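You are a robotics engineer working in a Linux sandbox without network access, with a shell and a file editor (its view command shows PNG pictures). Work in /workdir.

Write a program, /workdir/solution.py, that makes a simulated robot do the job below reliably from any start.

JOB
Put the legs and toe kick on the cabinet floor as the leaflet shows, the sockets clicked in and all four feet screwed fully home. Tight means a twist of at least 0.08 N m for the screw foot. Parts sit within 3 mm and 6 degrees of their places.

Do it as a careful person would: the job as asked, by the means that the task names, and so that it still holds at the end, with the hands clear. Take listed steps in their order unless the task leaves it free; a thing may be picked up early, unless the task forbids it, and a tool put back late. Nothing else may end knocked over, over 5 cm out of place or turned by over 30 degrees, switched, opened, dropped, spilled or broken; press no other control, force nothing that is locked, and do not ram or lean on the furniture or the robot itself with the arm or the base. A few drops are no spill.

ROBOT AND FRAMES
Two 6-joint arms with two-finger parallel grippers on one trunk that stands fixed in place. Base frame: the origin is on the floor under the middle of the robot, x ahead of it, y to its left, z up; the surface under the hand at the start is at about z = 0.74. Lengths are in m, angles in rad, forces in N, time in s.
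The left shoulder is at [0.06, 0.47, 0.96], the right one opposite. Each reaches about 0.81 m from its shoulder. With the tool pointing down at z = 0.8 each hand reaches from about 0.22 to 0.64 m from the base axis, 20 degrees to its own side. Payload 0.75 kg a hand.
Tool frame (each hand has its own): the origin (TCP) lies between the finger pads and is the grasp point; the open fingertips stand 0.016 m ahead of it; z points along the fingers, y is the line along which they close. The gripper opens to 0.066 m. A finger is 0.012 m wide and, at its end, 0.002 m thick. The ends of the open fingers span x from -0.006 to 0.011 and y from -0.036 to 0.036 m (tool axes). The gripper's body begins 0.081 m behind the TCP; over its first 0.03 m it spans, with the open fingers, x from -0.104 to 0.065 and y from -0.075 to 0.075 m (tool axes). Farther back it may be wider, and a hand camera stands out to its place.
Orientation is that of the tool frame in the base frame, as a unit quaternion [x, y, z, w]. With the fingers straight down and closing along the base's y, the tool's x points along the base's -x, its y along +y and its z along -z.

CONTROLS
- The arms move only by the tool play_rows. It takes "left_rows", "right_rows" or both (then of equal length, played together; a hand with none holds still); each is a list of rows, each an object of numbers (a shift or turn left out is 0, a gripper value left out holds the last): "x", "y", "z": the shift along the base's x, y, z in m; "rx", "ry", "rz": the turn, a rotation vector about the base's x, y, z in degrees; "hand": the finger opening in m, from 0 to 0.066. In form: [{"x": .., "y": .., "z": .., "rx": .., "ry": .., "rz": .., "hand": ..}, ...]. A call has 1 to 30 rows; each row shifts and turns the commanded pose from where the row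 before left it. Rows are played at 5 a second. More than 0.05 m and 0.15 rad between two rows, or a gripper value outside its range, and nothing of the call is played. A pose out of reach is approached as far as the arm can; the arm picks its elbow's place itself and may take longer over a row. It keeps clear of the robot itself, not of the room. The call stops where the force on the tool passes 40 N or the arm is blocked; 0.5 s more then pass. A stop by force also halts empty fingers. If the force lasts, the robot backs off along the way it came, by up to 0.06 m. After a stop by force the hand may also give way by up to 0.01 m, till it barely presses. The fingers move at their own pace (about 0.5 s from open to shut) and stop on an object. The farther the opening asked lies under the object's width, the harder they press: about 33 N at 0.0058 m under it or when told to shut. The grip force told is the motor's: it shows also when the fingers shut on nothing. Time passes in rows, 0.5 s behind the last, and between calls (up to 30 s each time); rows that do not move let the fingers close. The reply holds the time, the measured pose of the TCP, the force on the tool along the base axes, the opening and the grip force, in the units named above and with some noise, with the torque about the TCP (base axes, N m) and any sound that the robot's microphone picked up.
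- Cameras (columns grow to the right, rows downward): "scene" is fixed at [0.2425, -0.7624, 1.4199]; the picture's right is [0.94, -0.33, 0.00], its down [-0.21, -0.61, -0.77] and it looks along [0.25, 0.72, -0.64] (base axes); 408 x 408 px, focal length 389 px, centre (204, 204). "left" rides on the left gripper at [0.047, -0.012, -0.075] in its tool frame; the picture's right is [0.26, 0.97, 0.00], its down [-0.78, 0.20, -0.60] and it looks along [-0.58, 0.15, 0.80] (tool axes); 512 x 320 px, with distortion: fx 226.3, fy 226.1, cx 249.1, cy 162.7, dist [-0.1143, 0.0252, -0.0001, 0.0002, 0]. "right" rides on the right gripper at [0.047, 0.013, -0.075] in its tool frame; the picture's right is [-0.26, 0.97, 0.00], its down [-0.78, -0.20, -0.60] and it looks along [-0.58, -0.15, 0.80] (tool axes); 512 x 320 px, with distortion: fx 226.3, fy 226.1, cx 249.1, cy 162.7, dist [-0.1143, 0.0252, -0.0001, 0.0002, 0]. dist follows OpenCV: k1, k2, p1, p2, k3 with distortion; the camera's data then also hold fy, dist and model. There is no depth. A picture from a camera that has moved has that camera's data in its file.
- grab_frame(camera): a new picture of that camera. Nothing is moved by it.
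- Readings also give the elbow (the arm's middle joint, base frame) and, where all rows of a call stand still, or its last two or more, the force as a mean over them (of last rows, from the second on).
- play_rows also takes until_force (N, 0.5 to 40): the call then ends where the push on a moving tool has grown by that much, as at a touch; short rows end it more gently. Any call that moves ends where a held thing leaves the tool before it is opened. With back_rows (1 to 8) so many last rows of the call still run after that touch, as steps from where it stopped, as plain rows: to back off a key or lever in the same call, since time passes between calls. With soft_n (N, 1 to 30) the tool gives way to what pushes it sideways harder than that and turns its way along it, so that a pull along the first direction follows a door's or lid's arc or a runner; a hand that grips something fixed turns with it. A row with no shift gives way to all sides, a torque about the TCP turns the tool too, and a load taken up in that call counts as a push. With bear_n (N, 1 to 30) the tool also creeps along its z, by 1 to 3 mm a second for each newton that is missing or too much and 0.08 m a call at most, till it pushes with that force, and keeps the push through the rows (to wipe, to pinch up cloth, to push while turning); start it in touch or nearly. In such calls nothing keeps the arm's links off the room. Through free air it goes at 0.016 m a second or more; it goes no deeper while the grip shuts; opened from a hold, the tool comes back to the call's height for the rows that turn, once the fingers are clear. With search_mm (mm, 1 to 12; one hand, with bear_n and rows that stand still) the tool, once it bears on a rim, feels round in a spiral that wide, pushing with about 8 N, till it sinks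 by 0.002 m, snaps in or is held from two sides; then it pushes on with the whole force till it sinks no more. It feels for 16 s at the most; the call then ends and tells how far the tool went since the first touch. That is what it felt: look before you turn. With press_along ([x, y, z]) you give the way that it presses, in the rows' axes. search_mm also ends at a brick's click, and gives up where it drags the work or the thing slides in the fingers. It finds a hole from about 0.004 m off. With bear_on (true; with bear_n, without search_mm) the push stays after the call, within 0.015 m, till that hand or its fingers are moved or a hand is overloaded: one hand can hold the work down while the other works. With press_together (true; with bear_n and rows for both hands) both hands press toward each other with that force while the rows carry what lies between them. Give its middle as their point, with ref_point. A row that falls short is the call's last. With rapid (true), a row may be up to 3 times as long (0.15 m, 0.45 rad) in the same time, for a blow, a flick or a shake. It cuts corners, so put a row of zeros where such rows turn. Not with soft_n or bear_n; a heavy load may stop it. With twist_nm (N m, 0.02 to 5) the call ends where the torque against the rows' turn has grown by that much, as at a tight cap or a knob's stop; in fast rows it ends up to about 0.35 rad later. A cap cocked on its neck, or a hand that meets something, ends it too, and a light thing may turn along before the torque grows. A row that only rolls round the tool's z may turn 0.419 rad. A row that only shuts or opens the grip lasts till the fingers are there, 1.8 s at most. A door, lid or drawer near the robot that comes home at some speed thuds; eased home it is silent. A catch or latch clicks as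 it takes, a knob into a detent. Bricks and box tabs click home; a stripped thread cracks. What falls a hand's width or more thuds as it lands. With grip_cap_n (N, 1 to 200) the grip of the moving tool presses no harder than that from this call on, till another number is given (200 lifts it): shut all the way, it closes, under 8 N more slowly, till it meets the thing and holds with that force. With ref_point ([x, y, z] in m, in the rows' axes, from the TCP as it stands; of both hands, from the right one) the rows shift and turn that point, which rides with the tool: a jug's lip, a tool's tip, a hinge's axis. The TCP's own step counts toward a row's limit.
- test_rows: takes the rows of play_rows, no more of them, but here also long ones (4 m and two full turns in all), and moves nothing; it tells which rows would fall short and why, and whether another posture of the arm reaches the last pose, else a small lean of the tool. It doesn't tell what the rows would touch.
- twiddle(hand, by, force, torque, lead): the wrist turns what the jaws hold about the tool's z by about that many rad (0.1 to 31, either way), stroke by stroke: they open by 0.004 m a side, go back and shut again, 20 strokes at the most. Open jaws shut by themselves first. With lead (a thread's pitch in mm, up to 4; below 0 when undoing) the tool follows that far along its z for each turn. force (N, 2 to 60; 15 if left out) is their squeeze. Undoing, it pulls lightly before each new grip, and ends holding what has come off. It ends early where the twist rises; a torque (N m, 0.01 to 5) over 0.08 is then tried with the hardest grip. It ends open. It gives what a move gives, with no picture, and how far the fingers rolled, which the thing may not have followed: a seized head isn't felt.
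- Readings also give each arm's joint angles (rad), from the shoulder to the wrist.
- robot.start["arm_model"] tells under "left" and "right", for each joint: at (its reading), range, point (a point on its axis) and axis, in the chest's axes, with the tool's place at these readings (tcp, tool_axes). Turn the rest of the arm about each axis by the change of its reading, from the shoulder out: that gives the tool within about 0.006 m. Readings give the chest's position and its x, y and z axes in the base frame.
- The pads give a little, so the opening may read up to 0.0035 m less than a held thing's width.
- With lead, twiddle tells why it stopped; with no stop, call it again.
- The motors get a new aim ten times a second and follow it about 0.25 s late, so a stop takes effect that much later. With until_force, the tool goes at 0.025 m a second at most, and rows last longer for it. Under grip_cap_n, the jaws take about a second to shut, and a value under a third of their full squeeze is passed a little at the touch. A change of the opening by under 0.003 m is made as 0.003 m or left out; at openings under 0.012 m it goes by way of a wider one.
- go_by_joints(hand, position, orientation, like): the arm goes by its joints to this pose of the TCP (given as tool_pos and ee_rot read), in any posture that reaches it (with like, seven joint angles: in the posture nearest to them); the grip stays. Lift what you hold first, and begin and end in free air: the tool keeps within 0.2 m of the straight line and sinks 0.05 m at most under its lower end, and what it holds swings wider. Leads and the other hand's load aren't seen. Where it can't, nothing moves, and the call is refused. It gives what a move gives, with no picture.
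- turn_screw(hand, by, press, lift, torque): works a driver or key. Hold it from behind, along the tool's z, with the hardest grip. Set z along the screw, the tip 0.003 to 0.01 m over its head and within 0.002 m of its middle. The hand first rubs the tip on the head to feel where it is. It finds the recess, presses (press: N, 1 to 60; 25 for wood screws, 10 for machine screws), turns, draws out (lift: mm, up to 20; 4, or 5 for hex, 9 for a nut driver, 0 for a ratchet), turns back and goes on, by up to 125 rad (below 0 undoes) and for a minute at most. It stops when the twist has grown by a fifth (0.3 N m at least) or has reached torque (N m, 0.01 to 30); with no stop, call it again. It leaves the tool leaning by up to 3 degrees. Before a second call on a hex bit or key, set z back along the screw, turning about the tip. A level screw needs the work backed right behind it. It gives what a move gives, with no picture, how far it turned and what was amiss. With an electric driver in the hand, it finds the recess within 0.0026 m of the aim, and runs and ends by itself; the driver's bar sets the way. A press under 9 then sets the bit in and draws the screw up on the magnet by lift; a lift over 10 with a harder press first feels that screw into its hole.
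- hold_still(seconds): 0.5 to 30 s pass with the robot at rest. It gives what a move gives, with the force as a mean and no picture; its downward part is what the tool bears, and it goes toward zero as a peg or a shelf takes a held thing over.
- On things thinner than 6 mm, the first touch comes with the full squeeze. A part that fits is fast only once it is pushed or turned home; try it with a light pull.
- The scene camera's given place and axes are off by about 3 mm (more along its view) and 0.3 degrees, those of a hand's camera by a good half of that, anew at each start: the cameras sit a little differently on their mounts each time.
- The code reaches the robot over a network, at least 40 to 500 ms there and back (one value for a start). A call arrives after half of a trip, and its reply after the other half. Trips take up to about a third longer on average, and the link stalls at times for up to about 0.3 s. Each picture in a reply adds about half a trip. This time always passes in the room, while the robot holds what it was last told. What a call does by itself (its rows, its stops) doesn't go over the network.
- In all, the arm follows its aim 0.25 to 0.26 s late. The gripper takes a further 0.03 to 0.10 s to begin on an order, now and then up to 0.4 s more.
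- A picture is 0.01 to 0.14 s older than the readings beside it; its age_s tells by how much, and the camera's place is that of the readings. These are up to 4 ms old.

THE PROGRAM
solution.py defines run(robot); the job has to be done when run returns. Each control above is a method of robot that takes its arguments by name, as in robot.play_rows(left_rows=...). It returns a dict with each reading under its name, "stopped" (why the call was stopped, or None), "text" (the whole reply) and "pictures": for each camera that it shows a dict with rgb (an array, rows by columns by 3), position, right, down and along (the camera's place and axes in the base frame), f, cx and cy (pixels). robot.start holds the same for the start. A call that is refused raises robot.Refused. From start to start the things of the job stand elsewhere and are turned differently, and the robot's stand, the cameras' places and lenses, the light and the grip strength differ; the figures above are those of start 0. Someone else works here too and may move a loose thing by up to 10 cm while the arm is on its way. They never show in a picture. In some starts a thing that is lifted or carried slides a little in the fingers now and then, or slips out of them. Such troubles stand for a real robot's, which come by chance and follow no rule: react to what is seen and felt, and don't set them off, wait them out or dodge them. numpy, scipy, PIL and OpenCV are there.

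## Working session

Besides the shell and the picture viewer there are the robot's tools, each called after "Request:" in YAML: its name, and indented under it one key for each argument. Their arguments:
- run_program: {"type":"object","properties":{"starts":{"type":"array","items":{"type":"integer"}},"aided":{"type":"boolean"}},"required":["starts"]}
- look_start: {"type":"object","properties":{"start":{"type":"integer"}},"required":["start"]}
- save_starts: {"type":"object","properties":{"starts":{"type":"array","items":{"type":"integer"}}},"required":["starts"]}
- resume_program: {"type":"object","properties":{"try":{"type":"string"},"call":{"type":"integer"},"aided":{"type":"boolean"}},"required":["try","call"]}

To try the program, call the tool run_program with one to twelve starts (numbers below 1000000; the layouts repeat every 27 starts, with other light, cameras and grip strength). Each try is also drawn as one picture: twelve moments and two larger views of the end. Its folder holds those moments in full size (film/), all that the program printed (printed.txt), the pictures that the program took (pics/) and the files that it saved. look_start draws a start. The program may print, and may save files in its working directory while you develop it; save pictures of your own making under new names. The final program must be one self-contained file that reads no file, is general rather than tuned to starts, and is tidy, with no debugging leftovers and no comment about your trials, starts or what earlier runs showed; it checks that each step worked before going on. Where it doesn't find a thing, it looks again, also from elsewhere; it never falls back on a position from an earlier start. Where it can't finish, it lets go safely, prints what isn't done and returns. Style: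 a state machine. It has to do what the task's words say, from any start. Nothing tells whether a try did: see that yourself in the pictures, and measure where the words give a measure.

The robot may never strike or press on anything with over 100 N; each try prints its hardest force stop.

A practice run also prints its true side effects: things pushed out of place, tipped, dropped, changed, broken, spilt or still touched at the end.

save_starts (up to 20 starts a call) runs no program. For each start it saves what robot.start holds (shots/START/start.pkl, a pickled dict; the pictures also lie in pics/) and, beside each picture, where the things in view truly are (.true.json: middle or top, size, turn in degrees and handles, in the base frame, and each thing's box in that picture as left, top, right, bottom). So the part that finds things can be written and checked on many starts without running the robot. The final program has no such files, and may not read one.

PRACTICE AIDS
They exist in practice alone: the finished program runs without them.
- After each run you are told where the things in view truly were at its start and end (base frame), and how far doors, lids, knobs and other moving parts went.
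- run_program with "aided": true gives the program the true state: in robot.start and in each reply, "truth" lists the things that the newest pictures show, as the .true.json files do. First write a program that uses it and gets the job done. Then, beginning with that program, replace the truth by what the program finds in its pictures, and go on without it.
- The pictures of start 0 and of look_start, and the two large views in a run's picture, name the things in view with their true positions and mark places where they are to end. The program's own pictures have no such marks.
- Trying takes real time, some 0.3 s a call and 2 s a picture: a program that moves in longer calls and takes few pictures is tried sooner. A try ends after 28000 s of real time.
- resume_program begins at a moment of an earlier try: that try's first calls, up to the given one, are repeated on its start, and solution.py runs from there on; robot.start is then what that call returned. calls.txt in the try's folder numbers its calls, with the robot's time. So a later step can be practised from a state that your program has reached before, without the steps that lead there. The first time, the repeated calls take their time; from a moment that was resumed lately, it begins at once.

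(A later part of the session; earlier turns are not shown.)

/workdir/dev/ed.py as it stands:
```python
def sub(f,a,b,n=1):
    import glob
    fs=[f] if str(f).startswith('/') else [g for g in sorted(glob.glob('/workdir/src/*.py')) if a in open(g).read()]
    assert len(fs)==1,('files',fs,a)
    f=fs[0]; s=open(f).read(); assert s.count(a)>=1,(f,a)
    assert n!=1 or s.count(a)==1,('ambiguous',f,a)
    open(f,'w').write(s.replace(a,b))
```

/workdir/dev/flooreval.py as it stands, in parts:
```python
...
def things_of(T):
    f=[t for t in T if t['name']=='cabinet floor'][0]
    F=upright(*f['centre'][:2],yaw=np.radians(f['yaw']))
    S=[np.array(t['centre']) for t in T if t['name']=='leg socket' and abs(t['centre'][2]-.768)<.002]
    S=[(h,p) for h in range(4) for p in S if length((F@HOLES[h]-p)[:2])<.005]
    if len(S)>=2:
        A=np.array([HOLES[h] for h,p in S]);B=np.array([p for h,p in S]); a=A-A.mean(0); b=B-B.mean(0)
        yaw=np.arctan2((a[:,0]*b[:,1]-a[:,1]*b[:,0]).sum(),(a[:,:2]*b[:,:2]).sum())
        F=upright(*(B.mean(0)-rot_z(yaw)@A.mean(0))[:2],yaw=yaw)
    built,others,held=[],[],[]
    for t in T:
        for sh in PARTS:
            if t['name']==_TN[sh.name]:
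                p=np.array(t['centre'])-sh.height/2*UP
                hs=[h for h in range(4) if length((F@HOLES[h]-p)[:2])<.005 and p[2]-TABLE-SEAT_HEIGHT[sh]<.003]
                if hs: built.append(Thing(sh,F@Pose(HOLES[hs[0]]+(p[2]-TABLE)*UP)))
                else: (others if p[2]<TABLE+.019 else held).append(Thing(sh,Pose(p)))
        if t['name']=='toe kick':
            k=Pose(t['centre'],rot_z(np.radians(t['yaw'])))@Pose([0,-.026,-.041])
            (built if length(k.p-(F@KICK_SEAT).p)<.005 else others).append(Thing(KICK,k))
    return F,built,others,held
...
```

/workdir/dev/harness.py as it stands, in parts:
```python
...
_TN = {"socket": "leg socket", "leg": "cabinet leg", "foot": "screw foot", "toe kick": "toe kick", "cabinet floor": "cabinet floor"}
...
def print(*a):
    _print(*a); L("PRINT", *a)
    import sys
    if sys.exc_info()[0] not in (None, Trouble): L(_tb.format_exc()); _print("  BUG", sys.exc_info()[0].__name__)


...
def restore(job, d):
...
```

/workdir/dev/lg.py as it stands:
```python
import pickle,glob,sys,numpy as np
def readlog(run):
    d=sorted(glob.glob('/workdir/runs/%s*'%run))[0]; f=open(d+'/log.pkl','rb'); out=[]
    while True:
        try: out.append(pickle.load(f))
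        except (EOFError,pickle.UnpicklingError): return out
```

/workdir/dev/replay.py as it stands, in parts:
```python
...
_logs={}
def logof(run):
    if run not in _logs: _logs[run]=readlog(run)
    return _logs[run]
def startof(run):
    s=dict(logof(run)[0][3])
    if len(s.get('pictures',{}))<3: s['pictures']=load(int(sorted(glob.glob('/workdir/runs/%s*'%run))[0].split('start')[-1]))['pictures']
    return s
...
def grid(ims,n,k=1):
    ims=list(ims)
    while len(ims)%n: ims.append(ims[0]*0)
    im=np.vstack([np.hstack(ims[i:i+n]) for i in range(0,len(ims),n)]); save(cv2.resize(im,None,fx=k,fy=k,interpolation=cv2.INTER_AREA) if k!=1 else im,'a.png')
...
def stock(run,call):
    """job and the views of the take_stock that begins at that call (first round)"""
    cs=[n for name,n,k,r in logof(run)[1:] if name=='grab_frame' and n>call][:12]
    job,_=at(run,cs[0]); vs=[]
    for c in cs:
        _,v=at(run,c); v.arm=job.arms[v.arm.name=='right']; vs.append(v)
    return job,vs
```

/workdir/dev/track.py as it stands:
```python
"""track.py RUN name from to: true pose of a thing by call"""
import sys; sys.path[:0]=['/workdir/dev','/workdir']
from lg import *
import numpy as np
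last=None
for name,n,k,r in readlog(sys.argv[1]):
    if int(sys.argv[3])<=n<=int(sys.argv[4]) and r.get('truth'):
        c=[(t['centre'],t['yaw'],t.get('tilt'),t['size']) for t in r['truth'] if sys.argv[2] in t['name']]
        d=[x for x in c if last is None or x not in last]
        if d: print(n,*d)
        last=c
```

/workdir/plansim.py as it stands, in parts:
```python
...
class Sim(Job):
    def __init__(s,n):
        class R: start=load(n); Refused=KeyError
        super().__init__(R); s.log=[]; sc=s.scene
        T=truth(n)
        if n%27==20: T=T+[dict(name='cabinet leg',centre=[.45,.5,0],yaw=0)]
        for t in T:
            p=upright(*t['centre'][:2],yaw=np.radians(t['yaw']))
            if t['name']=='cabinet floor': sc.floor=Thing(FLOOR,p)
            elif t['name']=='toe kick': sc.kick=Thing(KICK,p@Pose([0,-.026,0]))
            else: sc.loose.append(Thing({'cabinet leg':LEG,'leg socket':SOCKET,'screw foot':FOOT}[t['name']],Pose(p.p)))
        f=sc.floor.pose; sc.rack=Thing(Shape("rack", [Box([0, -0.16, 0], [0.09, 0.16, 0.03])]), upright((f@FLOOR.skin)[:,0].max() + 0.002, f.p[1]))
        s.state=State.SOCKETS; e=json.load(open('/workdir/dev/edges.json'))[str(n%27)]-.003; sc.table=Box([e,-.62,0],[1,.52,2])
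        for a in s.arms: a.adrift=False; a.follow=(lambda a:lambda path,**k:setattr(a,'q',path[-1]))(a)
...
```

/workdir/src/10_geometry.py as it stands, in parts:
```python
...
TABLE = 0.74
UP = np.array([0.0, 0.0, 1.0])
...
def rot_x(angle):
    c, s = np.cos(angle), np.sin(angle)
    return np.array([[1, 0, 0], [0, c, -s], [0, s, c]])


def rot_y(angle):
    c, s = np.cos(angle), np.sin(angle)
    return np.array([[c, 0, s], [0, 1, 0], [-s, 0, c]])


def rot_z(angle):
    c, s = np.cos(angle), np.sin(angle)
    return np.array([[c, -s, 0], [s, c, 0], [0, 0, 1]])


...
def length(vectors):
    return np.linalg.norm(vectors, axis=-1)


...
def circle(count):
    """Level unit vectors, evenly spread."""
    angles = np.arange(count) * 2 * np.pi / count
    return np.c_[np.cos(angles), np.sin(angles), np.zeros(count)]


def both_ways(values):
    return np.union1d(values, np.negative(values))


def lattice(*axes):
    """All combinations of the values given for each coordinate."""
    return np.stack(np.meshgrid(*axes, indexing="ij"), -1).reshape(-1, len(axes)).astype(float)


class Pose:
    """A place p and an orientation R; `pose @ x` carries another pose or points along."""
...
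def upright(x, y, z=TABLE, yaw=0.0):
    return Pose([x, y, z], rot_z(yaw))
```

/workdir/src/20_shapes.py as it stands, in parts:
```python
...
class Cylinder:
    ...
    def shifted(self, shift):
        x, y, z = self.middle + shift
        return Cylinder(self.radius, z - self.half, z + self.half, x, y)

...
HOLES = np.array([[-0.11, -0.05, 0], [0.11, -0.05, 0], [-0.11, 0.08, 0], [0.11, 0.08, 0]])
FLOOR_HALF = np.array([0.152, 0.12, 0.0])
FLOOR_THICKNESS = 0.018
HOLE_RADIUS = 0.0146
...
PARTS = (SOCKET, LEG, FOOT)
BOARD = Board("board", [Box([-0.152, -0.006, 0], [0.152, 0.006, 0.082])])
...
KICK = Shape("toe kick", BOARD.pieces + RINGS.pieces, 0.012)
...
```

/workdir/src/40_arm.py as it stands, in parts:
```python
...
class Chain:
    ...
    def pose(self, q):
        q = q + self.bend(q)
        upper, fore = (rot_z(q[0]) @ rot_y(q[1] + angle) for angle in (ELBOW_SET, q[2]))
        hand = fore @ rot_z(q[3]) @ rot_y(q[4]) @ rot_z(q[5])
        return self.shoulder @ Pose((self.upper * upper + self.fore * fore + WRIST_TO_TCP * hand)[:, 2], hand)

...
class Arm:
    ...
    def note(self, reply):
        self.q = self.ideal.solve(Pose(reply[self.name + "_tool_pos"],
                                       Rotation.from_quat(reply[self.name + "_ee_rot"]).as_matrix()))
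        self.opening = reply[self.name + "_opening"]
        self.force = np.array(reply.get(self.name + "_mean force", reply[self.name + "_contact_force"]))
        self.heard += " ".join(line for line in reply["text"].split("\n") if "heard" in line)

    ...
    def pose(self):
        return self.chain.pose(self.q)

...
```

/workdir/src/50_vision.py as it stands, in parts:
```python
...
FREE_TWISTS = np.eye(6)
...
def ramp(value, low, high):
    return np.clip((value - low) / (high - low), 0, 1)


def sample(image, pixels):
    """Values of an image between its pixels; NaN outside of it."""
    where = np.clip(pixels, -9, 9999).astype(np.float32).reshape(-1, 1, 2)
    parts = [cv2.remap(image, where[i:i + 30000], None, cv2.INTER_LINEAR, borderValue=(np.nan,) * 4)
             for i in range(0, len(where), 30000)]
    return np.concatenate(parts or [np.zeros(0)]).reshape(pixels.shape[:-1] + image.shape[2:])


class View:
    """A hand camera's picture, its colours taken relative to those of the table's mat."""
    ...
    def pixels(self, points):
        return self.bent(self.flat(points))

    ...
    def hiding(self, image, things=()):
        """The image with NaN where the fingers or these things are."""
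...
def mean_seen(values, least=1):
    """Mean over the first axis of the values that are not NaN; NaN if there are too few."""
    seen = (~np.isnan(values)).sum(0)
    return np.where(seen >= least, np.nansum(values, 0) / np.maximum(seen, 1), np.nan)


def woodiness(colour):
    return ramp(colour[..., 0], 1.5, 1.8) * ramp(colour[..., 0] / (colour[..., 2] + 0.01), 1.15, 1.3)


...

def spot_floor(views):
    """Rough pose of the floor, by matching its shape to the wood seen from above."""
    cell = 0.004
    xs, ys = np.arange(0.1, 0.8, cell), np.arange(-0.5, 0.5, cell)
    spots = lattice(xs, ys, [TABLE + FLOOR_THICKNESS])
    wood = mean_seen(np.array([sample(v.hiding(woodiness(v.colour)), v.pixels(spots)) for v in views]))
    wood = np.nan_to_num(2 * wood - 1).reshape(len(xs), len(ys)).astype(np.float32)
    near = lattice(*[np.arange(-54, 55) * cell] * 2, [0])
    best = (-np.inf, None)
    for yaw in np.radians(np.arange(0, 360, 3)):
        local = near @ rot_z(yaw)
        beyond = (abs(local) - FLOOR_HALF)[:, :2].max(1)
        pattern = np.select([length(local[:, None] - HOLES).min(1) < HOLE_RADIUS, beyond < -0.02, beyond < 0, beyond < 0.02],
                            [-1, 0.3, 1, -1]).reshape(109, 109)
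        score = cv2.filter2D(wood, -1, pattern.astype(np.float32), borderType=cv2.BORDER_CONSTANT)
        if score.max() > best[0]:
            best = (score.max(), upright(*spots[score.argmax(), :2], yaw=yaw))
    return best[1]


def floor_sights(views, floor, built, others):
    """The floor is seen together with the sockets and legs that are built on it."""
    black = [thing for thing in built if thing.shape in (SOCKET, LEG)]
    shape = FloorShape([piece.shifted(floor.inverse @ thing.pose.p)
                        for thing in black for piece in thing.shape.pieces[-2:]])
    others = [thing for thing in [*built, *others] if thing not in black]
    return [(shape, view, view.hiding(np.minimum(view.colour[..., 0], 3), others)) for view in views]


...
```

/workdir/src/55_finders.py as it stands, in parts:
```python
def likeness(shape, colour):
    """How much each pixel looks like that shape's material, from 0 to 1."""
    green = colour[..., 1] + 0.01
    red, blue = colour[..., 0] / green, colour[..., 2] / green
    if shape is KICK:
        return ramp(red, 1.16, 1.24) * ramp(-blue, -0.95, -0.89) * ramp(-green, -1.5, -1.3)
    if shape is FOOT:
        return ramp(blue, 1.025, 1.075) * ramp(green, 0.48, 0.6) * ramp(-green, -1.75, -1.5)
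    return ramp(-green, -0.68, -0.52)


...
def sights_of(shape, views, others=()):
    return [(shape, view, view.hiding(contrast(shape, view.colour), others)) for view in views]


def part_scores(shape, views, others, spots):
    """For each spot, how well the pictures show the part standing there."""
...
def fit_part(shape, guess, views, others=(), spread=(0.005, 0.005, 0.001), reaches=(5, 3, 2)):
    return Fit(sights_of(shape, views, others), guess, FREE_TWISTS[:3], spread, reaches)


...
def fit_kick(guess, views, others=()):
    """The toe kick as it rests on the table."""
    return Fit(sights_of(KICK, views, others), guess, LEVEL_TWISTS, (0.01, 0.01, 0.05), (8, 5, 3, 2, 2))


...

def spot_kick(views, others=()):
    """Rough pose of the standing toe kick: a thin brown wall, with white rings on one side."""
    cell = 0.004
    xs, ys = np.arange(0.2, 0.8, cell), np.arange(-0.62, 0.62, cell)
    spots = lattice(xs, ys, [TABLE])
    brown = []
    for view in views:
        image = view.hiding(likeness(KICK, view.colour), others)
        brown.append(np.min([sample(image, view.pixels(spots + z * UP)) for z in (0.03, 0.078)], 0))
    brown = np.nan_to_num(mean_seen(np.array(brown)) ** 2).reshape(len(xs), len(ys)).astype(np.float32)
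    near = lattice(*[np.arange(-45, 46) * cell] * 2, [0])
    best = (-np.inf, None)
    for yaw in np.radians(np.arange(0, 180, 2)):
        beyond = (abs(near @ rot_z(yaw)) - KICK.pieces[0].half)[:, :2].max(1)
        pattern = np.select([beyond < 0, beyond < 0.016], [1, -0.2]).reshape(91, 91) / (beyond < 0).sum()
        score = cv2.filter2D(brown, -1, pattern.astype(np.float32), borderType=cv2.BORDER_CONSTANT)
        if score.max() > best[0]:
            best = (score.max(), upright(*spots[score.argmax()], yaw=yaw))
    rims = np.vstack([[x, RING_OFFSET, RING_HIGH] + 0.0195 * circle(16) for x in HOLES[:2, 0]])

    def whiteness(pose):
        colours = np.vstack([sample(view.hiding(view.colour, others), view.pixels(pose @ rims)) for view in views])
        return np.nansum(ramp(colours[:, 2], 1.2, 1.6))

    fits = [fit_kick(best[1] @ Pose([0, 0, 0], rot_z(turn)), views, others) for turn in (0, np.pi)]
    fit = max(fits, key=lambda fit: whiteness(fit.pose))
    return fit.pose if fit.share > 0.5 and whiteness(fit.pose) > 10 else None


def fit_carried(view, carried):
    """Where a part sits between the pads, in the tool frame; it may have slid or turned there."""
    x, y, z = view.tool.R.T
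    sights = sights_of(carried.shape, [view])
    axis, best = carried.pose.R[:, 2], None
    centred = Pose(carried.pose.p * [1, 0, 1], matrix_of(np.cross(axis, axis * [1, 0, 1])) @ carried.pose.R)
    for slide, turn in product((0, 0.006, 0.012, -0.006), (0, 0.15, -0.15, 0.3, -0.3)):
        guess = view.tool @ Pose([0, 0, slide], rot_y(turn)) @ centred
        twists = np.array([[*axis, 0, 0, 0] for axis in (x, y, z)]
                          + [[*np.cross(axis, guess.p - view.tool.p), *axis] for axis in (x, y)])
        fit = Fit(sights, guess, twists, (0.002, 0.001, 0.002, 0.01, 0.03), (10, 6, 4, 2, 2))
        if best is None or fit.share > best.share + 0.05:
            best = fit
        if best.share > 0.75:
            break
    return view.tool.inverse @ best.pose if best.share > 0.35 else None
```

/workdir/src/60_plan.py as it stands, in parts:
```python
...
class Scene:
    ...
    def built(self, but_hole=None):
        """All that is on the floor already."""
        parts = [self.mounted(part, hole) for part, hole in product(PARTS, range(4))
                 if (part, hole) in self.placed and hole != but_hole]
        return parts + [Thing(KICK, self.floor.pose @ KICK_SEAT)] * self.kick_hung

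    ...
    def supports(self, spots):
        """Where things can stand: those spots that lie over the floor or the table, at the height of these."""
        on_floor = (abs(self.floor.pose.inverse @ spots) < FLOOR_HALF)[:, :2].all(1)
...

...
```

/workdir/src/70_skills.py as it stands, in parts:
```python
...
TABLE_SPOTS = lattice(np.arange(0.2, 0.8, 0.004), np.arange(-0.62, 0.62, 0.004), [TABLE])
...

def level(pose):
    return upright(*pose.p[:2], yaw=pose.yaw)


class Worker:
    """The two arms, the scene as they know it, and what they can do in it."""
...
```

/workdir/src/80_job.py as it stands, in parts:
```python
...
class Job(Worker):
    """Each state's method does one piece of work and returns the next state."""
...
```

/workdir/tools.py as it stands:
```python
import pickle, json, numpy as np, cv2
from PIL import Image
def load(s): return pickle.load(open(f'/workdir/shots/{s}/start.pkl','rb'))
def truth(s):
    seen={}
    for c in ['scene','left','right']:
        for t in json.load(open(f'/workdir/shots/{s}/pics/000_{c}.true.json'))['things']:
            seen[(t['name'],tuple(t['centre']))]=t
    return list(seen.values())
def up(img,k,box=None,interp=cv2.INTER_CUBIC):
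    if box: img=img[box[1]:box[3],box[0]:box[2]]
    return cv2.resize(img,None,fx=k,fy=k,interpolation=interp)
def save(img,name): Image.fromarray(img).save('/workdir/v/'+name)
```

```bash
cd /workdir; for s in 21 25; do grep -B14 -m1 "slipped" runs/042_start$s/log.txt | cut -c1-190; n=$(grep -A1 -m1 "slipped" runs/042_start$s/log.txt | grep -o "call [0-9]*" | cut -c6-); python dev/track.py 042_start$s "toe kick" $((n-6)) $((n+8)); done; python - <<'EOF'
import sys; sys.path[:0]=['/workdir/dev','/workdir']
from lg import *
import glob,re
for d in sorted(glob.glob('/workdir/runs/0[34]*')):
    try: t=open(d+'/log.txt').read()
    except: continue
    for l in re.findall(r'PRINT.*(?:slipped|badly).*',t): print(d[14:],l)
EOF
```

```text
  =fit_kick#326 <[616.8 300.5 740. ] y93.2 l0.0> share 0.95 n 178
  =fit_kick#326 <[616.8 300.5 740. ] y93.2 l0.0> share 0.95 n 178
  #327 t728 l 30  p [581.  307.9 916.8] F [-21.4   5.5  -2.8] M [  0. -44.   1.] o36.0 
  #328 t733 l 22  p [622.5 295.3 864.2] F [-27.2   7.6  -0.7] M [-16. -37.   4.] o36.0 
  =fit_kick#329 <[616.9 301.8 740. ] y93.4 l0.0> share 0.91 n 172
  =fit_kick#329 <[616.9 300.8 740. ] y93.3 l0.0> share 0.92 n 346
  > approach L <[616.9 300.8 810. ] y-86.7 l10.0> #329
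    #330 t735 l 4  p [618.4 298.  818.9] F [ 5.3 -1.1  4.5] M [16. 37. -3.] o36.0 
    #331 t737 l 5  p [620.4 296.3 806.4] F [-1.6  0.3  3.8] M [16. 40. -6.] o36.0 
    =settle#331 1.3
  #332 t738 l 4  p [620.2 296.5 805.5] F [-5.6  1.5  4.9] M [10.  5. -2.] o11.5 
  #333 t740 l 6  p [618.7 296.5 845.7] F [  1.2  -0.3 -10. ] M [-16. -36.   6.] o11.5 
> hang_kick L #333
  #334 t743 l 30  p [585. 304. 961.] F [-5.9  1.  -1.3] M [  0. -22.   1.] o0.0 stopped in row 9 (left hand): the held thing left the tool; the commanded pose is now the measured one
PRINT KICK: the toe kick slipped out of the left hand
328 ([0.593, 0.298, 0.781], 93.0, 0, [0.304, 0.064, 0.082])
332 ([0.594, 0.298, 0.782], 93.0, 1, [0.304, 0.064, 0.082])
333 ([0.592, 0.298, 0.822], 93.0, 2, [0.304, 0.064, 0.082])
334 ([0.524, 0.31, 0.758], 90.0, 41, [0.304, 0.064, 0.082])
  #452 t934 r 17  p [592.1 -72.2 856.4] F [-21.9  -9.6   2.7] M [  9. -12. -20.] o38.5 
  =fit_kick#453 <[591.3 -25.  740. ] y-89.7 l0.0> share 0.79 n 159
  =fit_kick#453 <[591.5 -24.  740. ] y-89.7 l0.0> share 0.70 n 313
  > approach R <[591.8 -69.  809.9] y96.2 l50.2> #453
    #454 t936 r 4  p [588.2 -70.4 812. ] F [-7.4 -4.4  6.6] M [-11.  19.  26.] o38.5 
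    #455 t937 r 4  p [589.8 -69.1 802.2] F [-20.8  -9.7   5.6] M [ 5.  8. -3.] o38.5 
      #456 t938 r 3  p [584.8 -72.3 795.2] F [-24.  -11.1   4.9] M [ 11. -22. -25.] o38.5 
      #457 t940 r 3  p [591.2 -70.3 802.3] F [-3.1 -1.2 -6.2] M [8. 3. 0.] o38.5 
      #458 t941 r 3  p [588.7 -71.6 800.3] F [23.9 11.5 -8.1] M [  7. -13. -19.] o38.5 
    =settle#458 1.0
  #459 t942 r 4  p [587.4 -72.2 800.1] F [ 2.9  2.3 -0.5] M [ 16. -11. -26.] o11.5 
  #460 t944 r 6  p [586.8 -73.2 837.8] F [  0.8   1.9 -11.7] M [  8. -20. -26.] o11.5 
> stand_kick R <[ 415. -360.  740.] y-90.0 l0.0> #460
  #461 t948 r 30  p [ 581.7 -184.8  865.9] F [-15.2  -4.   -0.8] M [  8. -23. -30.] o0.0 stopped in row 11 (right hand): the held thing left the tool; the commanded pose is now the measured 
PRINT KICK: the toe kick slipped out of the right hand
455 ([0.621, -0.03, 0.781], -90.0, 0, [0.304, 0.064, 0.082])
459 ([0.62, -0.03, 0.782], -90.0, 3, [0.304, 0.064, 0.082])
460 ([0.619, -0.031, 0.82], -90.0, 3, [0.304, 0.064, 0.082])
461 ([0.62, -0.108, 0.781], -90.0, 1, [0.304, 0.064, 0.082])
462 ([0.621, -0.108, 0.781], -90.0, 0, [0.304, 0.064, 0.082])
033_start3 PRINT KICK: the toe kick slipped out of the left hand
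042_start21 PRINT KICK: the toe kick slipped out of the left hand
042_start25 PRINT KICK: the toe kick slipped out of the right hand
```

```bash
cd /workdir; cat > dev/footcol.py <<'EOF'
__name__='x'
exec(open('/workdir/dev/flooreval.py').read())
def views_of(run):
    """all hand views of a run after calibration, each with the scene of its checkpoint"""
    d='/workdir/runs/'+run; cks=pickle.load(open(d+'/ck.pkl','rb'))
    class R: start=startof(run)
    job=Job(R); restore(job,cks[1][1]); i=1
    for name,n,k,r in logof(run)[1:]:
        while i+1<len(cks) and cks[i+1][0]<n: i+=1; restore(job,cks[i][1])
        if name=='grab_frame':
            v=View(job.arms[k['camera']=='right'],r['pictures'][k['camera']]); v.truth=r.get('truth'); v.n=n
            yield job,v
        else: job.arms['right_rows' in k or k.get('hand')=='right'].note(r)
def gauge(run):
    ck=pickle.load(open('/workdir/runs/'+run+'/ck.pkl','rb'))[1][1]
    f=[t for t in logof(run)[0][3]['truth'] if t['name']=='cabinet floor'][0]
    return Pose(*ck['floor'][1])@upright(*f['centre'][:2],yaw=np.radians(f['yaw'])).inverse
RUNS=[d.split('/')[-1] for d in sorted(glob.glob('/workdir/runs/04[02]_*'))]
EOF
cat > /tmp/d.py <<'EOF'
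exec(open('/workdir/dev/footcol.py').read())
out=[]
for run in RUNS:
    G=gauge(run)
    for job,v in views_of(run):
        if not v.truth: continue
        im=v.hiding(v.colour)
        for t in v.truth:
            p=G@np.array(t['centre']); d=length(p-v.pose.p)
            if t['name']=='screw foot' and t['tilt']<3 and d<.35: P=p+.017*UP+np.vstack([circle(8)*.01,circle(4)*.004]); k=0
            elif t['name']=='leg socket' and t['tilt']<3 and d<.25 and p[2]<.762: P=p-.0055*UP+circle(12)*.023; k=1
            else: continue
            c=sample(im,v.pixels(P))
            if not np.isnan(c).any(): out.append((RUNS.index(run),v.n,k,d,p[2],*np.median(c,0),np.std(c[:,2]/c[:,1])))
    _logs.clear()
np.save('/tmp/fc.npy',np.array(out))
EOF
time python /tmp/d.py; python - <<'EOF'
import numpy as np
np.set_printoptions(precision=3,suppress=True,linewidth=190)
a=np.load('/tmp/fc.npy'); Q=[0.5,2,10,50,90,98]
for name,m in (('foot table',(a[:,2]==0)&(a[:,4]<.76)),('foot floor',(a[:,2]==0)&(abs(a[:,4]-.775)<.003)),('foot leg',(a[:,2]==0)&(abs(a[:,4]-.85)<.008)),('socket',a[:,2]==1)):
    b=a[m]; g=b[:,6]+.01; print(name,len(b)); print(' g',np.percentile(g,Q),'\n r',np.percentile(b[:,5]/g,Q),'\n b',np.percentile(b[:,7]/g,Q),'\n mix',np.percentile((.25*b[:,5]+.75*b[:,7])/b[:,6],Q),'noise',np.percentile(b[:,8],[50,90]))
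m=(a[:,2]==0)&(a[:,4]<.76)
print(np.array([np.median((a[:,7]/(a[:,6]+.01))[m&(a[:,0]==i)]) for i in range(24)]))
EOF
```

```text
foot table 437
 g [0.88  0.95  1.028 1.147 1.265 1.344] 
 r [1.054 1.057 1.06  1.067 1.075 1.079] 
 b [1.087 1.092 1.1   1.109 1.117 1.121] 
 mix [1.093 1.095 1.102 1.108 1.114 1.118] noise [0.004 0.008]
foot floor 57
 g [0.552 0.618 0.689 0.776 0.895 0.967] 
 r [1.049 1.056 1.06  1.069 1.077 1.081] 
 b [1.062 1.068 1.073 1.088 1.106 1.114] 
 mix [1.075 1.081 1.086 1.097 1.11  1.118] noise [0.008 0.012]
foot leg 1364
 g [0.999 1.035 1.085 1.178 1.337 1.453] 
 r [1.051 1.054 1.059 1.066 1.073 1.078] 
 b [1.092 1.097 1.103 1.111 1.119 1.123] 
 mix [1.095 1.098 1.103 1.109 1.115 1.118] noise [0.004 0.007]
socket 124
 g [0.21  0.233 0.264 0.333 0.391 0.43 ] 
 r [1.009 1.02  1.039 1.066 1.086 1.097] 
 b [1.012 1.031 1.059 1.085 1.105 1.125] 
 mix [1.051 1.076 1.092 1.113 1.132 1.164] noise [0.041 0.091]
[1.107 1.111 1.11  1.113 1.11  1.104 1.11  1.108 1.114 1.106 1.111 1.109 1.109 1.103 1.115 1.109 1.106 1.112 1.109 1.107 1.112 1.105 1.104 1.112]
real	0m29.846s
user	0m28.565s
sys	0m1.355s
```

```bash
cd /workdir; cat > /tmp/e5.py <<'EOF'
exec(open('/workdir/dev/ed.py').read())
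sub(0,"return ramp(blue, 1.025, 1.075) * ramp(green, 0.48, 0.6) * ramp(-green, -1.75, -1.5)",
"""grey = ramp(0.25 * red + 0.75 * blue, 1.02, 1.055) * ramp(-red, -1.3, -1.2)
        return grey * ramp(green, 0.42, 0.52) * ramp(-green, -1.75, -1.5)""")
EOF
python /tmp/e5.py; cat > dev/deteval.py <<'EOF'
exec(open('/workdir/dev/footcol.py').read())
import copy
def stocks(run):
    txt=open('/workdir/runs/%s/log.txt'%run).read()
    ends=[(int(c),int(n)) for n,c in re.findall(r'> read_scene \[(\d+)\] #(\d+)',txt)][:5]
    vs=[]
    for job,v in views_of(run):
        vs.append(v)
        for c,n in ends:
            if v.n==c: yield job,vs[-n:]
def alltruth(vs):
    T={}
    for v in vs:
        for t in v.truth or []: T[(t['name'],)+tuple(np.round(t['centre'][:2],2))+(round(t['centre'][2],2),)]=t
    return list(T.values())
if sys.argv[1:]==['go']:
  res={p.name:([],[]) for p in PARTS}
  for run in RUNS:
    G=gauge(run)
    for job,vs in stocks(run):
        sc=job.scene; T=alltruth(vs)
        if vs[-1].n<100: sc.placed=set()
        others=sc.built()+[k for k in [sc.kick] if k]; spots=sc.supports(TABLE_SPOTS)
        for part in PARTS:
            true=[G@np.array(t['centre']) for t in T if t['name']==_TN[part.name] and t['tilt']<5 and t['centre'][2]-part.height/2<.759 and min(abs(t['centre'][2]-part.height/2-z) for z in (.74,.758))<.002]
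            s=part_scores(part,vs,others,spots)
            for p in true:
                near=length((spots-p)[:,:2])<.008
                if near.any():
                    b=spots[near][s[near].argmax()]; res[part.name][0].append((s[near].max(),fit_part(part,Pose(b),vs,others).share,run,vs[-1].n,b))
                s[length((spots-p)[:,:2])<.035]=0
            for _ in range(2):
                if s.max()>.1:
                    b=spots[s.argmax()]; res[part.name][1].append((s.max(),fit_part(part,Pose(b),vs,others).share,run,vs[-1].n,b)); s[length(spots-b)<.035]=0
    _logs.clear()
  for k,(t,f) in res.items():
    print(k,len(t),len(f))
    for r in sorted(t,key=lambda r:r[0])[:4]+sorted(t,key=lambda r:r[1])[:3]: print('  true %.2f %.2f'%r[:2],*r[2:4],r[4]*1e3)
    for r in sorted(f,key=lambda r:-r[0])[:4]+sorted(f,key=lambda r:-r[1])[:3]: print('  false %.2f %.2f'%r[:2],*r[2:4],r[4]*1e3)
EOF
time python dev/deteval.py go
```

```text
socket 114 117
  true 0.54 0.66 042_start18 111 [324. 116. 740.]
  true 0.58 0.74 042_start16 76 [452. 292. 740.]
  true 0.58 0.80 042_start16 212 [452. 292. 740.]
  true 0.69 0.79 040_start6 173 [340. 184. 740.]
  true 0.77 0.65 042_start22 76 [448. 308. 740.]
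  true 0.54 0.66 042_start18 111 [324. 116. 740.]
  true 0.79 0.66 040_start13 76 [388. 528. 740.]
  false 0.86 0.15 042_start16 735 [300.  40. 758.]
  false 0.86 0.16 042_start16 766 [300.  40. 758.]
  false 0.60 0.17 040_start10 76 [ 652. -104.  740.]
  false 0.58 0.20 040_start6 76 [608. 112. 740.]
  false 0.37 0.33 040_start3 77 [628. 400. 740.]
  false 0.39 0.29 042_start27 75 [ 732. -284.  740.]
  false 0.49 0.27 042_start16 76 [ 752. -312.  740.]
leg 125 99
  true 0.60 0.70 042_start16 76 [476. 212. 740.]
  true 0.61 0.75 042_start16 76 [ 748. -320.  740.]
  true 0.65 0.68 042_start16 212 [ 748. -320.  740.]
  true 0.65 0.67 042_start16 359 [ 748. -320.  740.]
  true 0.78 0.62 040_start9 76 [404. 148. 740.]
  true 0.81 0.63 042_start31 76 [484. 240. 740.]
  true 0.83 0.65 040_start13 76 [380. 416. 740.]
  false 0.46 0.32 042_start27 110 [316. 380. 740.]
  false 0.39 0.31 040_start7 77 [288. 216. 740.]
  false 0.37 0.27 042_start18 111 [404. 340. 740.]
  false 0.37 0.11 042_start16 735 [300.  60. 758.]
  false 0.46 0.32 042_start27 110 [316. 380. 740.]
  false 0.39 0.31 040_start7 77 [288. 216. 740.]
  false 0.23 0.30 040_start12 76 [380. 428. 740.]
foot 200 45
  true 0.60 0.60 040_start11 733 [332.  12. 758.]
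  true 0.61 0.75 042_start16 735 [332.  12. 758.]
  true 0.65 0.71 042_start16 766 [332.  12. 758.]
  true 0.71 0.62 040_start11 764 [332.  12. 758.]
  true 0.76 0.44 042_start20 76 [ 308. -508.  740.]
  true 0.88 0.51 040_start11 76 [ 428. -520.  740.]
  true 0.77 0.52 040_start3 77 [ 476. -348.  740.]
  false 0.42 0.29 042_start27 75 [716. 136. 740.]
  false 0.41 0.38 042_start27 110 [716. 136. 740.]
  false 0.32 0.41 040_start8 136 [748.  64. 740.]
  false 0.30 0.29 042_start21 76 [684.  88. 740.]
  false 0.27 0.51 040_start8 136 [732. 168. 740.]
  false 0.13 0.47 040_start14 870 [748. -40. 740.]
  false 0.12 0.46 040_start14 996 [748. -40. 740.]
real	1m56.478s
user	1m55.062s
sys	0m1.399s
```

```bash
cd /workdir; python dev/track.py 033_start3 "toe kick" 0 2000 | grep -v "0.781\], -90.0, 0" | head -12; grep -B3 "slipped" runs/033_start3/log.txt | cut -c1-160; cat > /tmp/d.py <<'EOF'
exec(open('/workdir/dev/replay.py').read())
ims=[]
n=int(__import__('re').findall(r'take_stock #(\d+)',open('/workdir/runs/042_start21/log.txt').read())[0]); print(n)
job,vs=stock('042_start21',n)
for v in vs[:6]:
    base=(255*np.clip(v.colour/2.6,0,1)**.6).astype(np.uint8)
    ims.append(base); ims.append(np.dstack([(255*likeness(KICK,v.colour)).astype(np.uint8),(255*woodiness(v.colour)).astype(np.uint8),(255*likeness(KICK,v.colour)).astype(np.uint8)]))
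grid(ims,4,.8)
EOF
python /tmp/d.py
```

```text
409 ([0.62, 0.017, 0.783], -90.0, 4, [0.304, 0.064, 0.082])
410 ([0.618, 0.019, 0.797], -90.0, 6, [0.304, 0.064, 0.082])
411 ([0.61, 0.362, 0.845], -90.0, 1, [0.304, 0.064, 0.082])
455 ([0.609, 0.364, 0.799], -90.0, 1, [0.304, 0.064, 0.082])
456 ([0.314, -0.001, 0.922], -86.0, 4, [0.304, 0.064, 0.082])
457 ([0.314, -0.003, 0.885], -86.0, 5, [0.304, 0.064, 0.082])
458 ([0.313, -0.002, 0.883], -86.0, 5, [0.304, 0.064, 0.082])
460 ([0.313, -0.002, 0.881], -86.0, 5, [0.304, 0.064, 0.082])
461 ([0.312, -0.002, 0.88], -86.0, 5, [0.304, 0.064, 0.082])
463 ([0.312, 0.0, 0.865], -86.0, 4, [0.304, 0.064, 0.082])
464 ([0.314, -0.001, 0.862], -86.0, 4, [0.304, 0.064, 0.082])
465 ([0.312, 0.001, 0.858], -86.0, 4, [0.304, 0.064, 0.082])
> stand_kick L <[580. 360. 740.] y-90.0 l0.0> #410
  #411 t1035 l 21  p [585.4 421.2 874.4] F [21.6  2.2 -7.8] M [ 40. -21.  23.] o11.5 
  #412 t1037 l 9  p [586.7 421.  851.9] F [-7.6 -1.2 -0.9] M [ 15. -29.  23.] o0.0 stopped in row 5 (left hand): the held thing left the tool; the commanded pos
PRINT KICK: the toe kick slipped out of the left hand
336
```

View /workdir/v/a.png

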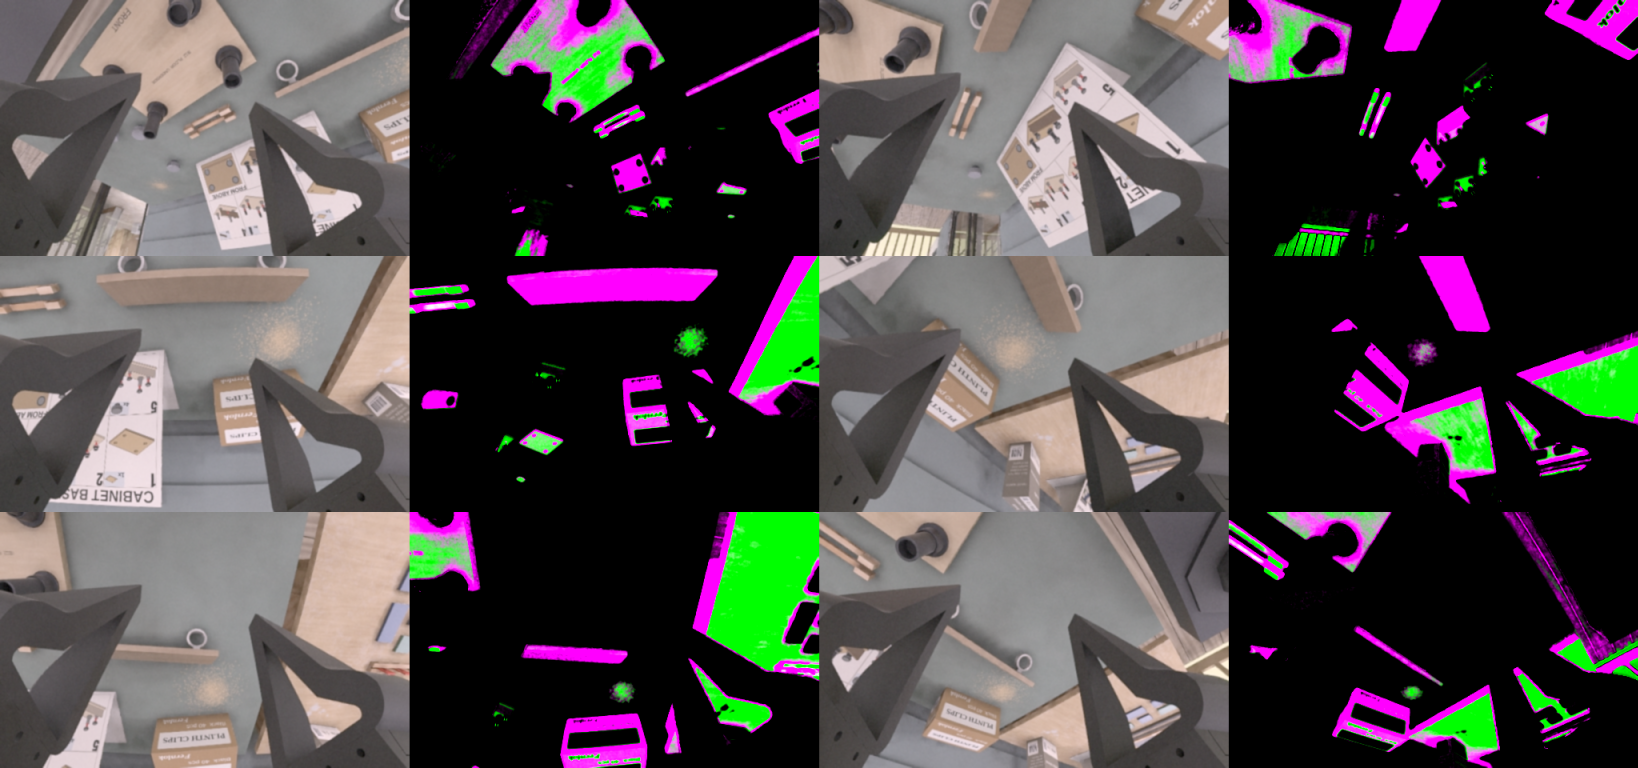

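```bash
cd /workdir; cat > /tmp/e6.py <<'EOF'
exec(open('/workdir/dev/ed.py').read())
def between(f,a,b,new):
    f='/workdir/src/'+f; s=open(f).read(); i=s.index(a); j=s.index(b,i) if b else len(s)
    open(f,'w').write(s[:i]+new+s[j:])
between('50_vision.py','def spot_floor(','def floor_sights(','''def match_from_above(views, images, z, weigh, pattern, yaws):
    """The pose at a height where a pattern, given as a function of local points, best matches the images."""
    cell = 0.004
    xs, ys = np.arange(0.1, 0.8, cell), np.arange(-0.62, 0.62, cell)
    spots, near = lattice(xs, ys, [z]), lattice(*[np.arange(-54, 55) * cell] * 2, [0])
    plan = mean_seen(np.array([sample(image, view.pixels(spots)) for view, image in zip(views, images)]))
    plan, best = np.nan_to_num(weigh(plan)).reshape(len(xs), len(ys)).astype(np.float32), (-np.inf, None)
    for yaw in np.radians(yaws):
        kernel = pattern(near @ rot_z(yaw)).reshape(109, 109).astype(np.float32)
        score = cv2.filter2D(plan, -1, kernel, borderType=cv2.BORDER_CONSTANT)
        if score.max() > best[0]:
            best = (score.max(), upright(*spots[score.argmax()], yaw=yaw))
    return best[1]


def spot_floor(views):
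    """Rough pose of the floor, by matching its shape to the wood that is seen."""
    def pattern(local):
        beyond, in_hole = (abs(local) - FLOOR_HALF)[:, :2].max(1), length(local[:, None] - HOLES).min(1) < HOLE_RADIUS
        return np.select([in_hole, beyond < -0.02, beyond < 0, beyond < 0.02], [-1, 0.3, 1, -1])

    images = [view.hiding(woodiness(view.colour)) for view in views]
    top = match_from_above(views, images, TABLE + FLOOR_THICKNESS, lambda wood: 2 * wood - 1, pattern, range(0, 360, 3))
    return top.shifted(-FLOOR_THICKNESS * UP)


''')
between('55_finders.py','def spot_kick(','def fit_carried(','''def spot_board(views, images, z):
    """Rough pose of the middle of a long brown board, at about this height, however it leans."""
    def strip(local):
        x, y, _ = abs(local).T
        inside, ends, sides = (x < 0.152) & (y < 0.006), (abs(x - 0.17) < 0.008) & (y < 0.006), abs(y - 0.056) < 0.006
        return inside / inside.sum() - 0.3 * ends / ends.sum() - 0.5 * (sides & (x < 0.152)) / (2 * inside.sum())

    def merit(twists):
        R, marks = Rotation.from_euler("xyz", twists[:, 3:]).as_matrix(), []
        points = line @ (probes @ R.transpose(0, 2, 1) + twists[:, None, :3])
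        for view, image in zip(views, images):
            marks.append(sample(image, view.pixels(points)))
        marks = np.nan_to_num(mean_seen(np.array(marks)), nan=0.5)
        return marks[:, within].mean(1) - 0.6 * marks[:, ~within].mean(1)

    line = match_from_above(views, images, z, np.square, strip, range(0, 180, 3))
    probes = lattice(both_ways([0, 0.07, 0.146, 0.164]), [0], both_ways([0, 0.036, 0.053]))
    within = (abs(probes) < BOARD.pieces[0].half).all(1)
    chance, middle, spread = np.random.default_rng(0), np.zeros(6), np.array([0.01, 0.02, 0.015, 1, 0.05, 0.05])
    for _ in range(8):
        twists = chance.normal(middle, spread, (300, 6))
        best = twists[np.argsort(-merit(twists))[:25]]
        middle, spread = best.mean(0), 1.2 * best.std(0)
    return line @ Pose(middle[:3], Rotation.from_euler("xyz", middle[3:]).as_matrix())


def spot_kick(views, others=()):
    """The pose of the toe kick, standing or fallen; its rings tell which way round the board is."""
    images = [view.hiding(likeness(KICK, view.colour), others) for view in views]
    sights, fits = sights_of(KICK, views, others), []
    for z in (0.05, 0.015, 0.08):
        board = spot_board(views, images, TABLE + z)
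        for R in (np.eye(3), rot_x(np.pi), rot_y(np.pi), rot_z(np.pi)):
            guess = board @ Pose(R @ -BOARD.pieces[0].middle, R)
            if guess.lean < 2:
                fits.append(Fit(sights, guess, FREE_TWISTS, np.repeat([0.01, 0.1], 3), (8, 8, 5, 3, 2, 2)))
        best = max(fits, key=lambda fit: fit.share * (fit.count > 150))
        if best.share > 0.6 and best.count > 150:
            stands = best.pose.lean < 0.1 and abs(best.pose.p[2] - TABLE) < 0.005
            return fit_kick(level(best.pose), views, others).pose if stands else best.pose
    return None


''')
sub(0,'''def level(pose):
    return upright(*pose.p[:2], yaw=pose.yaw)


''','')
sub(0,'''    return Pose([x, y, z], rot_z(yaw))
''','''    return Pose([x, y, z], rot_z(yaw))


def level(pose):
    return upright(*pose.p[:2], yaw=pose.yaw)
''')
EOF
python /tmp/e6.py; cat > dev/kickeval.py <<'EOF'
exec(open('/workdir/dev/deteval.py').read())
import time
_Fit=Fit; log=[]
class Fit(_Fit):
    def __init__(s,*a): super().__init__(*a); log.append(s)
runs=[d.split('/')[-1] for a in sys.argv[1:] for d in sorted(glob.glob('/workdir/runs/'+a))]
for run in runs:
    G=gauge(run); seen=0
    for job,vs in stocks(run):
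        sc=job.scene; T=[t for t in alltruth(vs) if t['name']=='toe kick']
        if vs[-1].n<100: sc.placed=set()
        if sc.kick_hung or not T: continue
        t=T[-1]
        if seen and t['tilt']<3: continue
        seen+=1
        if seen>3: break
        log.clear(); t0=time.time(); p=spot_kick(vs,sc.built())
        err=p and (p@[0,.026,.041]-G@np.array(t['centre']))*1e3
        print(run,vs[-1].n,len(vs),'true',t['centre'],t['yaw'],t['tilt'],'got',p and '%.0f %.0f'%(np.degrees(p.yaw),np.degrees(p.lean)),err,'|',*['%.2f/%d'%(f.share,f.count) for f in log],'%.1fs'%(time.time()-t0),flush=True)
    _logs.clear()
EOF
time python dev/kickeval.py '04[02]_*'
```

```text
040_start1 76 28 true [0.621, 0.02, 0.781] -90.0 0 got -90 0 [-0.4 -2.4  0. ] | 0.63/1938 0.76/2294 0.76/2268 1.0s
040_start1 445 12 true [0.577, 0.27, 0.758] -88.0 41 got None None | 0.52/641 0.55/695 0.56/672 0.54/655 0.52/643 0.54/687 0.45/550 0.59/737 0.38/490 0.59/732 1.5s
040_start1 476 22 true [0.577, 0.27, 0.758] -88.0 41 got -87 39 [ 1.6 -1.8  1.3] | 0.77/1821 0.70/1680 0.87/2100 0.66/1628 0.9s
040_start10 76 28 true [0.671, 0.07, 0.781] -90.0 0 got -90 0 [-0.4 -0.1  0. ] | 0.63/1861 0.79/2294 0.79/2280 1.0s
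040_start11 76 28 true [0.621, -0.08, 0.781] -90.0 0 got -90 0 [-1.  -1.8  0. ] | 0.63/2227 0.78/2690 0.76/2602 1.0s
040_start12 76 28 true [0.587, -0.008, 0.781] -90.0 0 got -90 0 [-0.2  1.   0. ] | 0.73/2645 0.89/3175 0.88/3116 1.0s
040_start13 76 28 true [0.621, 0.07, 0.781] -90.0 0 got -90 0 [-0.6 -2.1  0. ] | 0.59/2042 0.73/2379 0.72/2335 1.0s
040_start14 76 28 true [0.621, -0.03, 0.781] -90.0 0 got -91 0 [ 0.2 -1.8  0. ] | 0.62/2006 0.78/2458 0.76/2383 0.9s
040_start2 76 28 true [0.671, -0.13, 0.781] -90.0 0 got -91 0 [-0.4  1.7  0. ] | 0.64/2112 0.75/2442 0.74/2432 1.0s
040_start3 77 28 true [0.621, 0.02, 0.781] -90.0 0 got -90 0 [-0.3 -0.1  0. ] | 0.64/2137 0.73/2325 0.71/2253 1.0s
040_start6 76 28 true [0.621, -0.08, 0.781] -90.0 0 got -90 0 [-0.6 -1.6  0. ] | 0.63/2078 0.75/2423 0.75/2397 0.9s
040_start7 77 28 true [0.621, -0.13, 0.781] -90.0 0 got -90 0 [-0.7 -1.7  0. ] | 0.66/2389 0.80/2845 0.78/2738 1.0s
040_start8 76 28 true [0.662, 0.107, 0.781] 98.0 0 got None None | 0.41/1064 0.45/1135 0.45/1046 0.46/1010 0.46/1286 0.40/1149 0.47/1199 0.43/1171 2.4s
040_start8 525 12 true [0.339, 0.028, 0.808] -99.0 10 got None None | 0.42/412 0.33/338 0.41/214 0.38/204 0.41/162 0.43/191 1.2s
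040_start8 568 12 true [0.339, 0.028, 0.808] -99.0 10 got -92 30 [461.5 -90.1 -46.7] | 0.57/406 0.62/416 0.4s
040_start9 76 28 true [0.621, -0.08, 0.781] -90.0 0 got -90 0 [0.1 0.2 0. ] | 0.62/2147 0.74/2522 0.73/2473 0.9s
042_start16 76 28 true [0.621, -0.08, 0.781] -90.0 0 got -90 0 [-0.2  0.3  0. ] | 0.63/2169 0.75/2458 0.73/2381 0.9s
042_start18 76 28 true [0.662, 0.181, 0.781] -107.0 0 got -107 0 [-1.2  1.3  0. ] | 0.74/2170 0.89/2619 0.87/2557 0.9s
042_start19 76 28 true [0.621, -0.08, 0.781] -90.0 0 got -90 0 [0.  1.6 0. ] | 0.58/1868 0.74/2288 0.72/2200 0.9s
042_start20 76 28 true [0.621, -0.08, 0.781] -90.0 0 got -90 0 [-0.7  0.1  0. ] | 0.60/2063 0.73/2380 0.73/2368 0.9s
042_start21 76 28 true [0.611, -0.042, 0.781] 93.0 0 got 93 0 [0.4 0.2 0. ] | 0.31/1054 0.35/1043 0.50/1505 0.49/1546 0.87/2306 0.78/1992 0.88/2334 2.3s
042_start21 365 12 true [0.524, 0.31, 0.758] 90.0 41 got 90 40 [ 1.9 -0.4 -1.7] | 0.84/1191 0.74/1102 0.4s
042_start21 396 22 true [0.524, 0.31, 0.758] 90.0 41 got 90 40 [ 1.7 -0.6 -1.3] | 0.82/2444 0.69/2159 0.7s
042_start22 76 28 true [0.621, -0.08, 0.781] -90.0 0 got -90 0 [-0.8 -1.6  0. ] | 0.63/2113 0.74/2414 0.74/2379 0.9s
042_start23 76 28 true [0.621, 0.02, 0.781] -90.0 0 got -90 0 [-0.6  1.5  0. ] | 0.65/2164 0.77/2467 0.75/2383 0.9s
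042_start25 76 28 true [0.621, -0.03, 0.781] -90.0 0 got -92 6 [-5.9 -2.2 -0.5] | 0.59/1894 0.59/1854 0.58/1883 0.59/1853 0.58/1883 0.60/1878 2.2s
042_start27 75 28 true [0.617, 0.027, 0.781] 88.0 0 got 87 0 [-0.2 -0.1  0. ] | 0.44/1440 0.54/1630 0.46/1410 0.51/1529 0.39/1017 0.39/957 0.39/992 0.35/837 0.88/2504 0.73/2012 0.88/2507 3.0s
042_start31 76 28 true [0.629, -0.038, 0.781] 92.0 0 got 92 0 [-0.5  1.5  0. ] | 0.46/1380 0.48/1441 0.56/978 0.42/769 0.86/2301 0.73/1941 0.86/2293 2.4s
042_start32 77 28 true [0.621, 0.02, 0.781] -90.0 0 got -90 0 [ 0.  -0.4  0. ] | 0.63/2096 0.75/2429 0.74/2370 1.0s
042_start42 76 28 true [0.671, -0.08, 0.781] -90.0 0 got -90 0 [-0.8 -0.2  0. ] | 0.63/1965 0.76/2308 0.74/2247 1.0s
real	0m56.127s
user	0m54.633s
sys	0m1.499s
```

```bash
cd /workdir; cat > /tmp/d.py <<'EOF'
sys_argv=__import__('sys').argv
exec(open('/workdir/dev/deteval.py').read())
_m=match_from_above
def match_from_above(*a):
    r=_m(*a); print('  line',fmt(r)); return r
for run,n in (('040_start8',76),('040_start1',445),('042_start25',76),('042_start27',75)):
    G=gauge(run)
    for job,vs in stocks(run):
        if vs[-1].n!=n: continue
        sc=job.scene; t=[t for t in alltruth(vs) if t['name']=='toe kick'][-1]; print(run,t['centre'],t['yaw'],t['tilt'])
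        if n<100: sc.placed=set()
        images=[v.hiding(likeness(KICK,v.colour),sc.built()) for v in vs]
        for z in (.05,.015,.08): print('   board',fmt(spot_board(vs,images,TABLE+z)))
        break
EOF
python /tmp/d.py
```

```text
040_start8 [0.662, 0.107, 0.781] 98.0 0
  line <[700. 108. 790.] y99.0 l0.0>
   board <[690.  107.8 779.4] y99.3 l41.1>
  line <[728.  80. 755.] y117.0 l0.0>
   board <[733.2  68.3 766.3] y119.8 l43.8>
  line <[676. 104. 820.] y96.0 l0.0>
   board <[688.4 110.  783.2] y99.4 l87.5>
040_start1 [0.577, 0.27, 0.758] -88.0 41
  line <[572. 268. 790.] y93.0 l0.0>
   board <[561.7 274.6 769.6] y91.4 l68.5>
  line <[564. 276. 755.] y87.0 l0.0>
   board <[562.  278.3 768.2] y90.4 l66.5>
  line <[560. 252. 820.] y93.0 l0.0>
   board <[557.5 270.3 775.4] y92.7 l58.3>
042_start25 [0.621, -0.03, 0.781] -90.0 0
  line <[588. -24. 790.] y90.0 l0.0>
   board <[593.2 -24.7 778.2] y90.4 l2.3>
  line <[600. -24. 755.] y90.0 l0.0>
   board <[593.1 -24.9 777.7] y90.5 l2.8>
  line <[584. -24. 820.] y90.0 l0.0>
   board <[592.7 -25.1 778.2] y90.4 l2.7>
042_start27 [0.617, 0.027, 0.781] 88.0 0
  line <[780. 468. 790.] y87.0 l0.0>
   board <[791.5 510.8 776.2] y87.3 l72.6>
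  line <[716. -20. 755.] y123.0 l0.0>
   board <[699.2 -28.3 780.2] y130.0 l87.6>
  line <[636.  24. 820.] y87.0 l0.0>
   board <[644.1  22.7 779.9] y87.4 l0.8>
```

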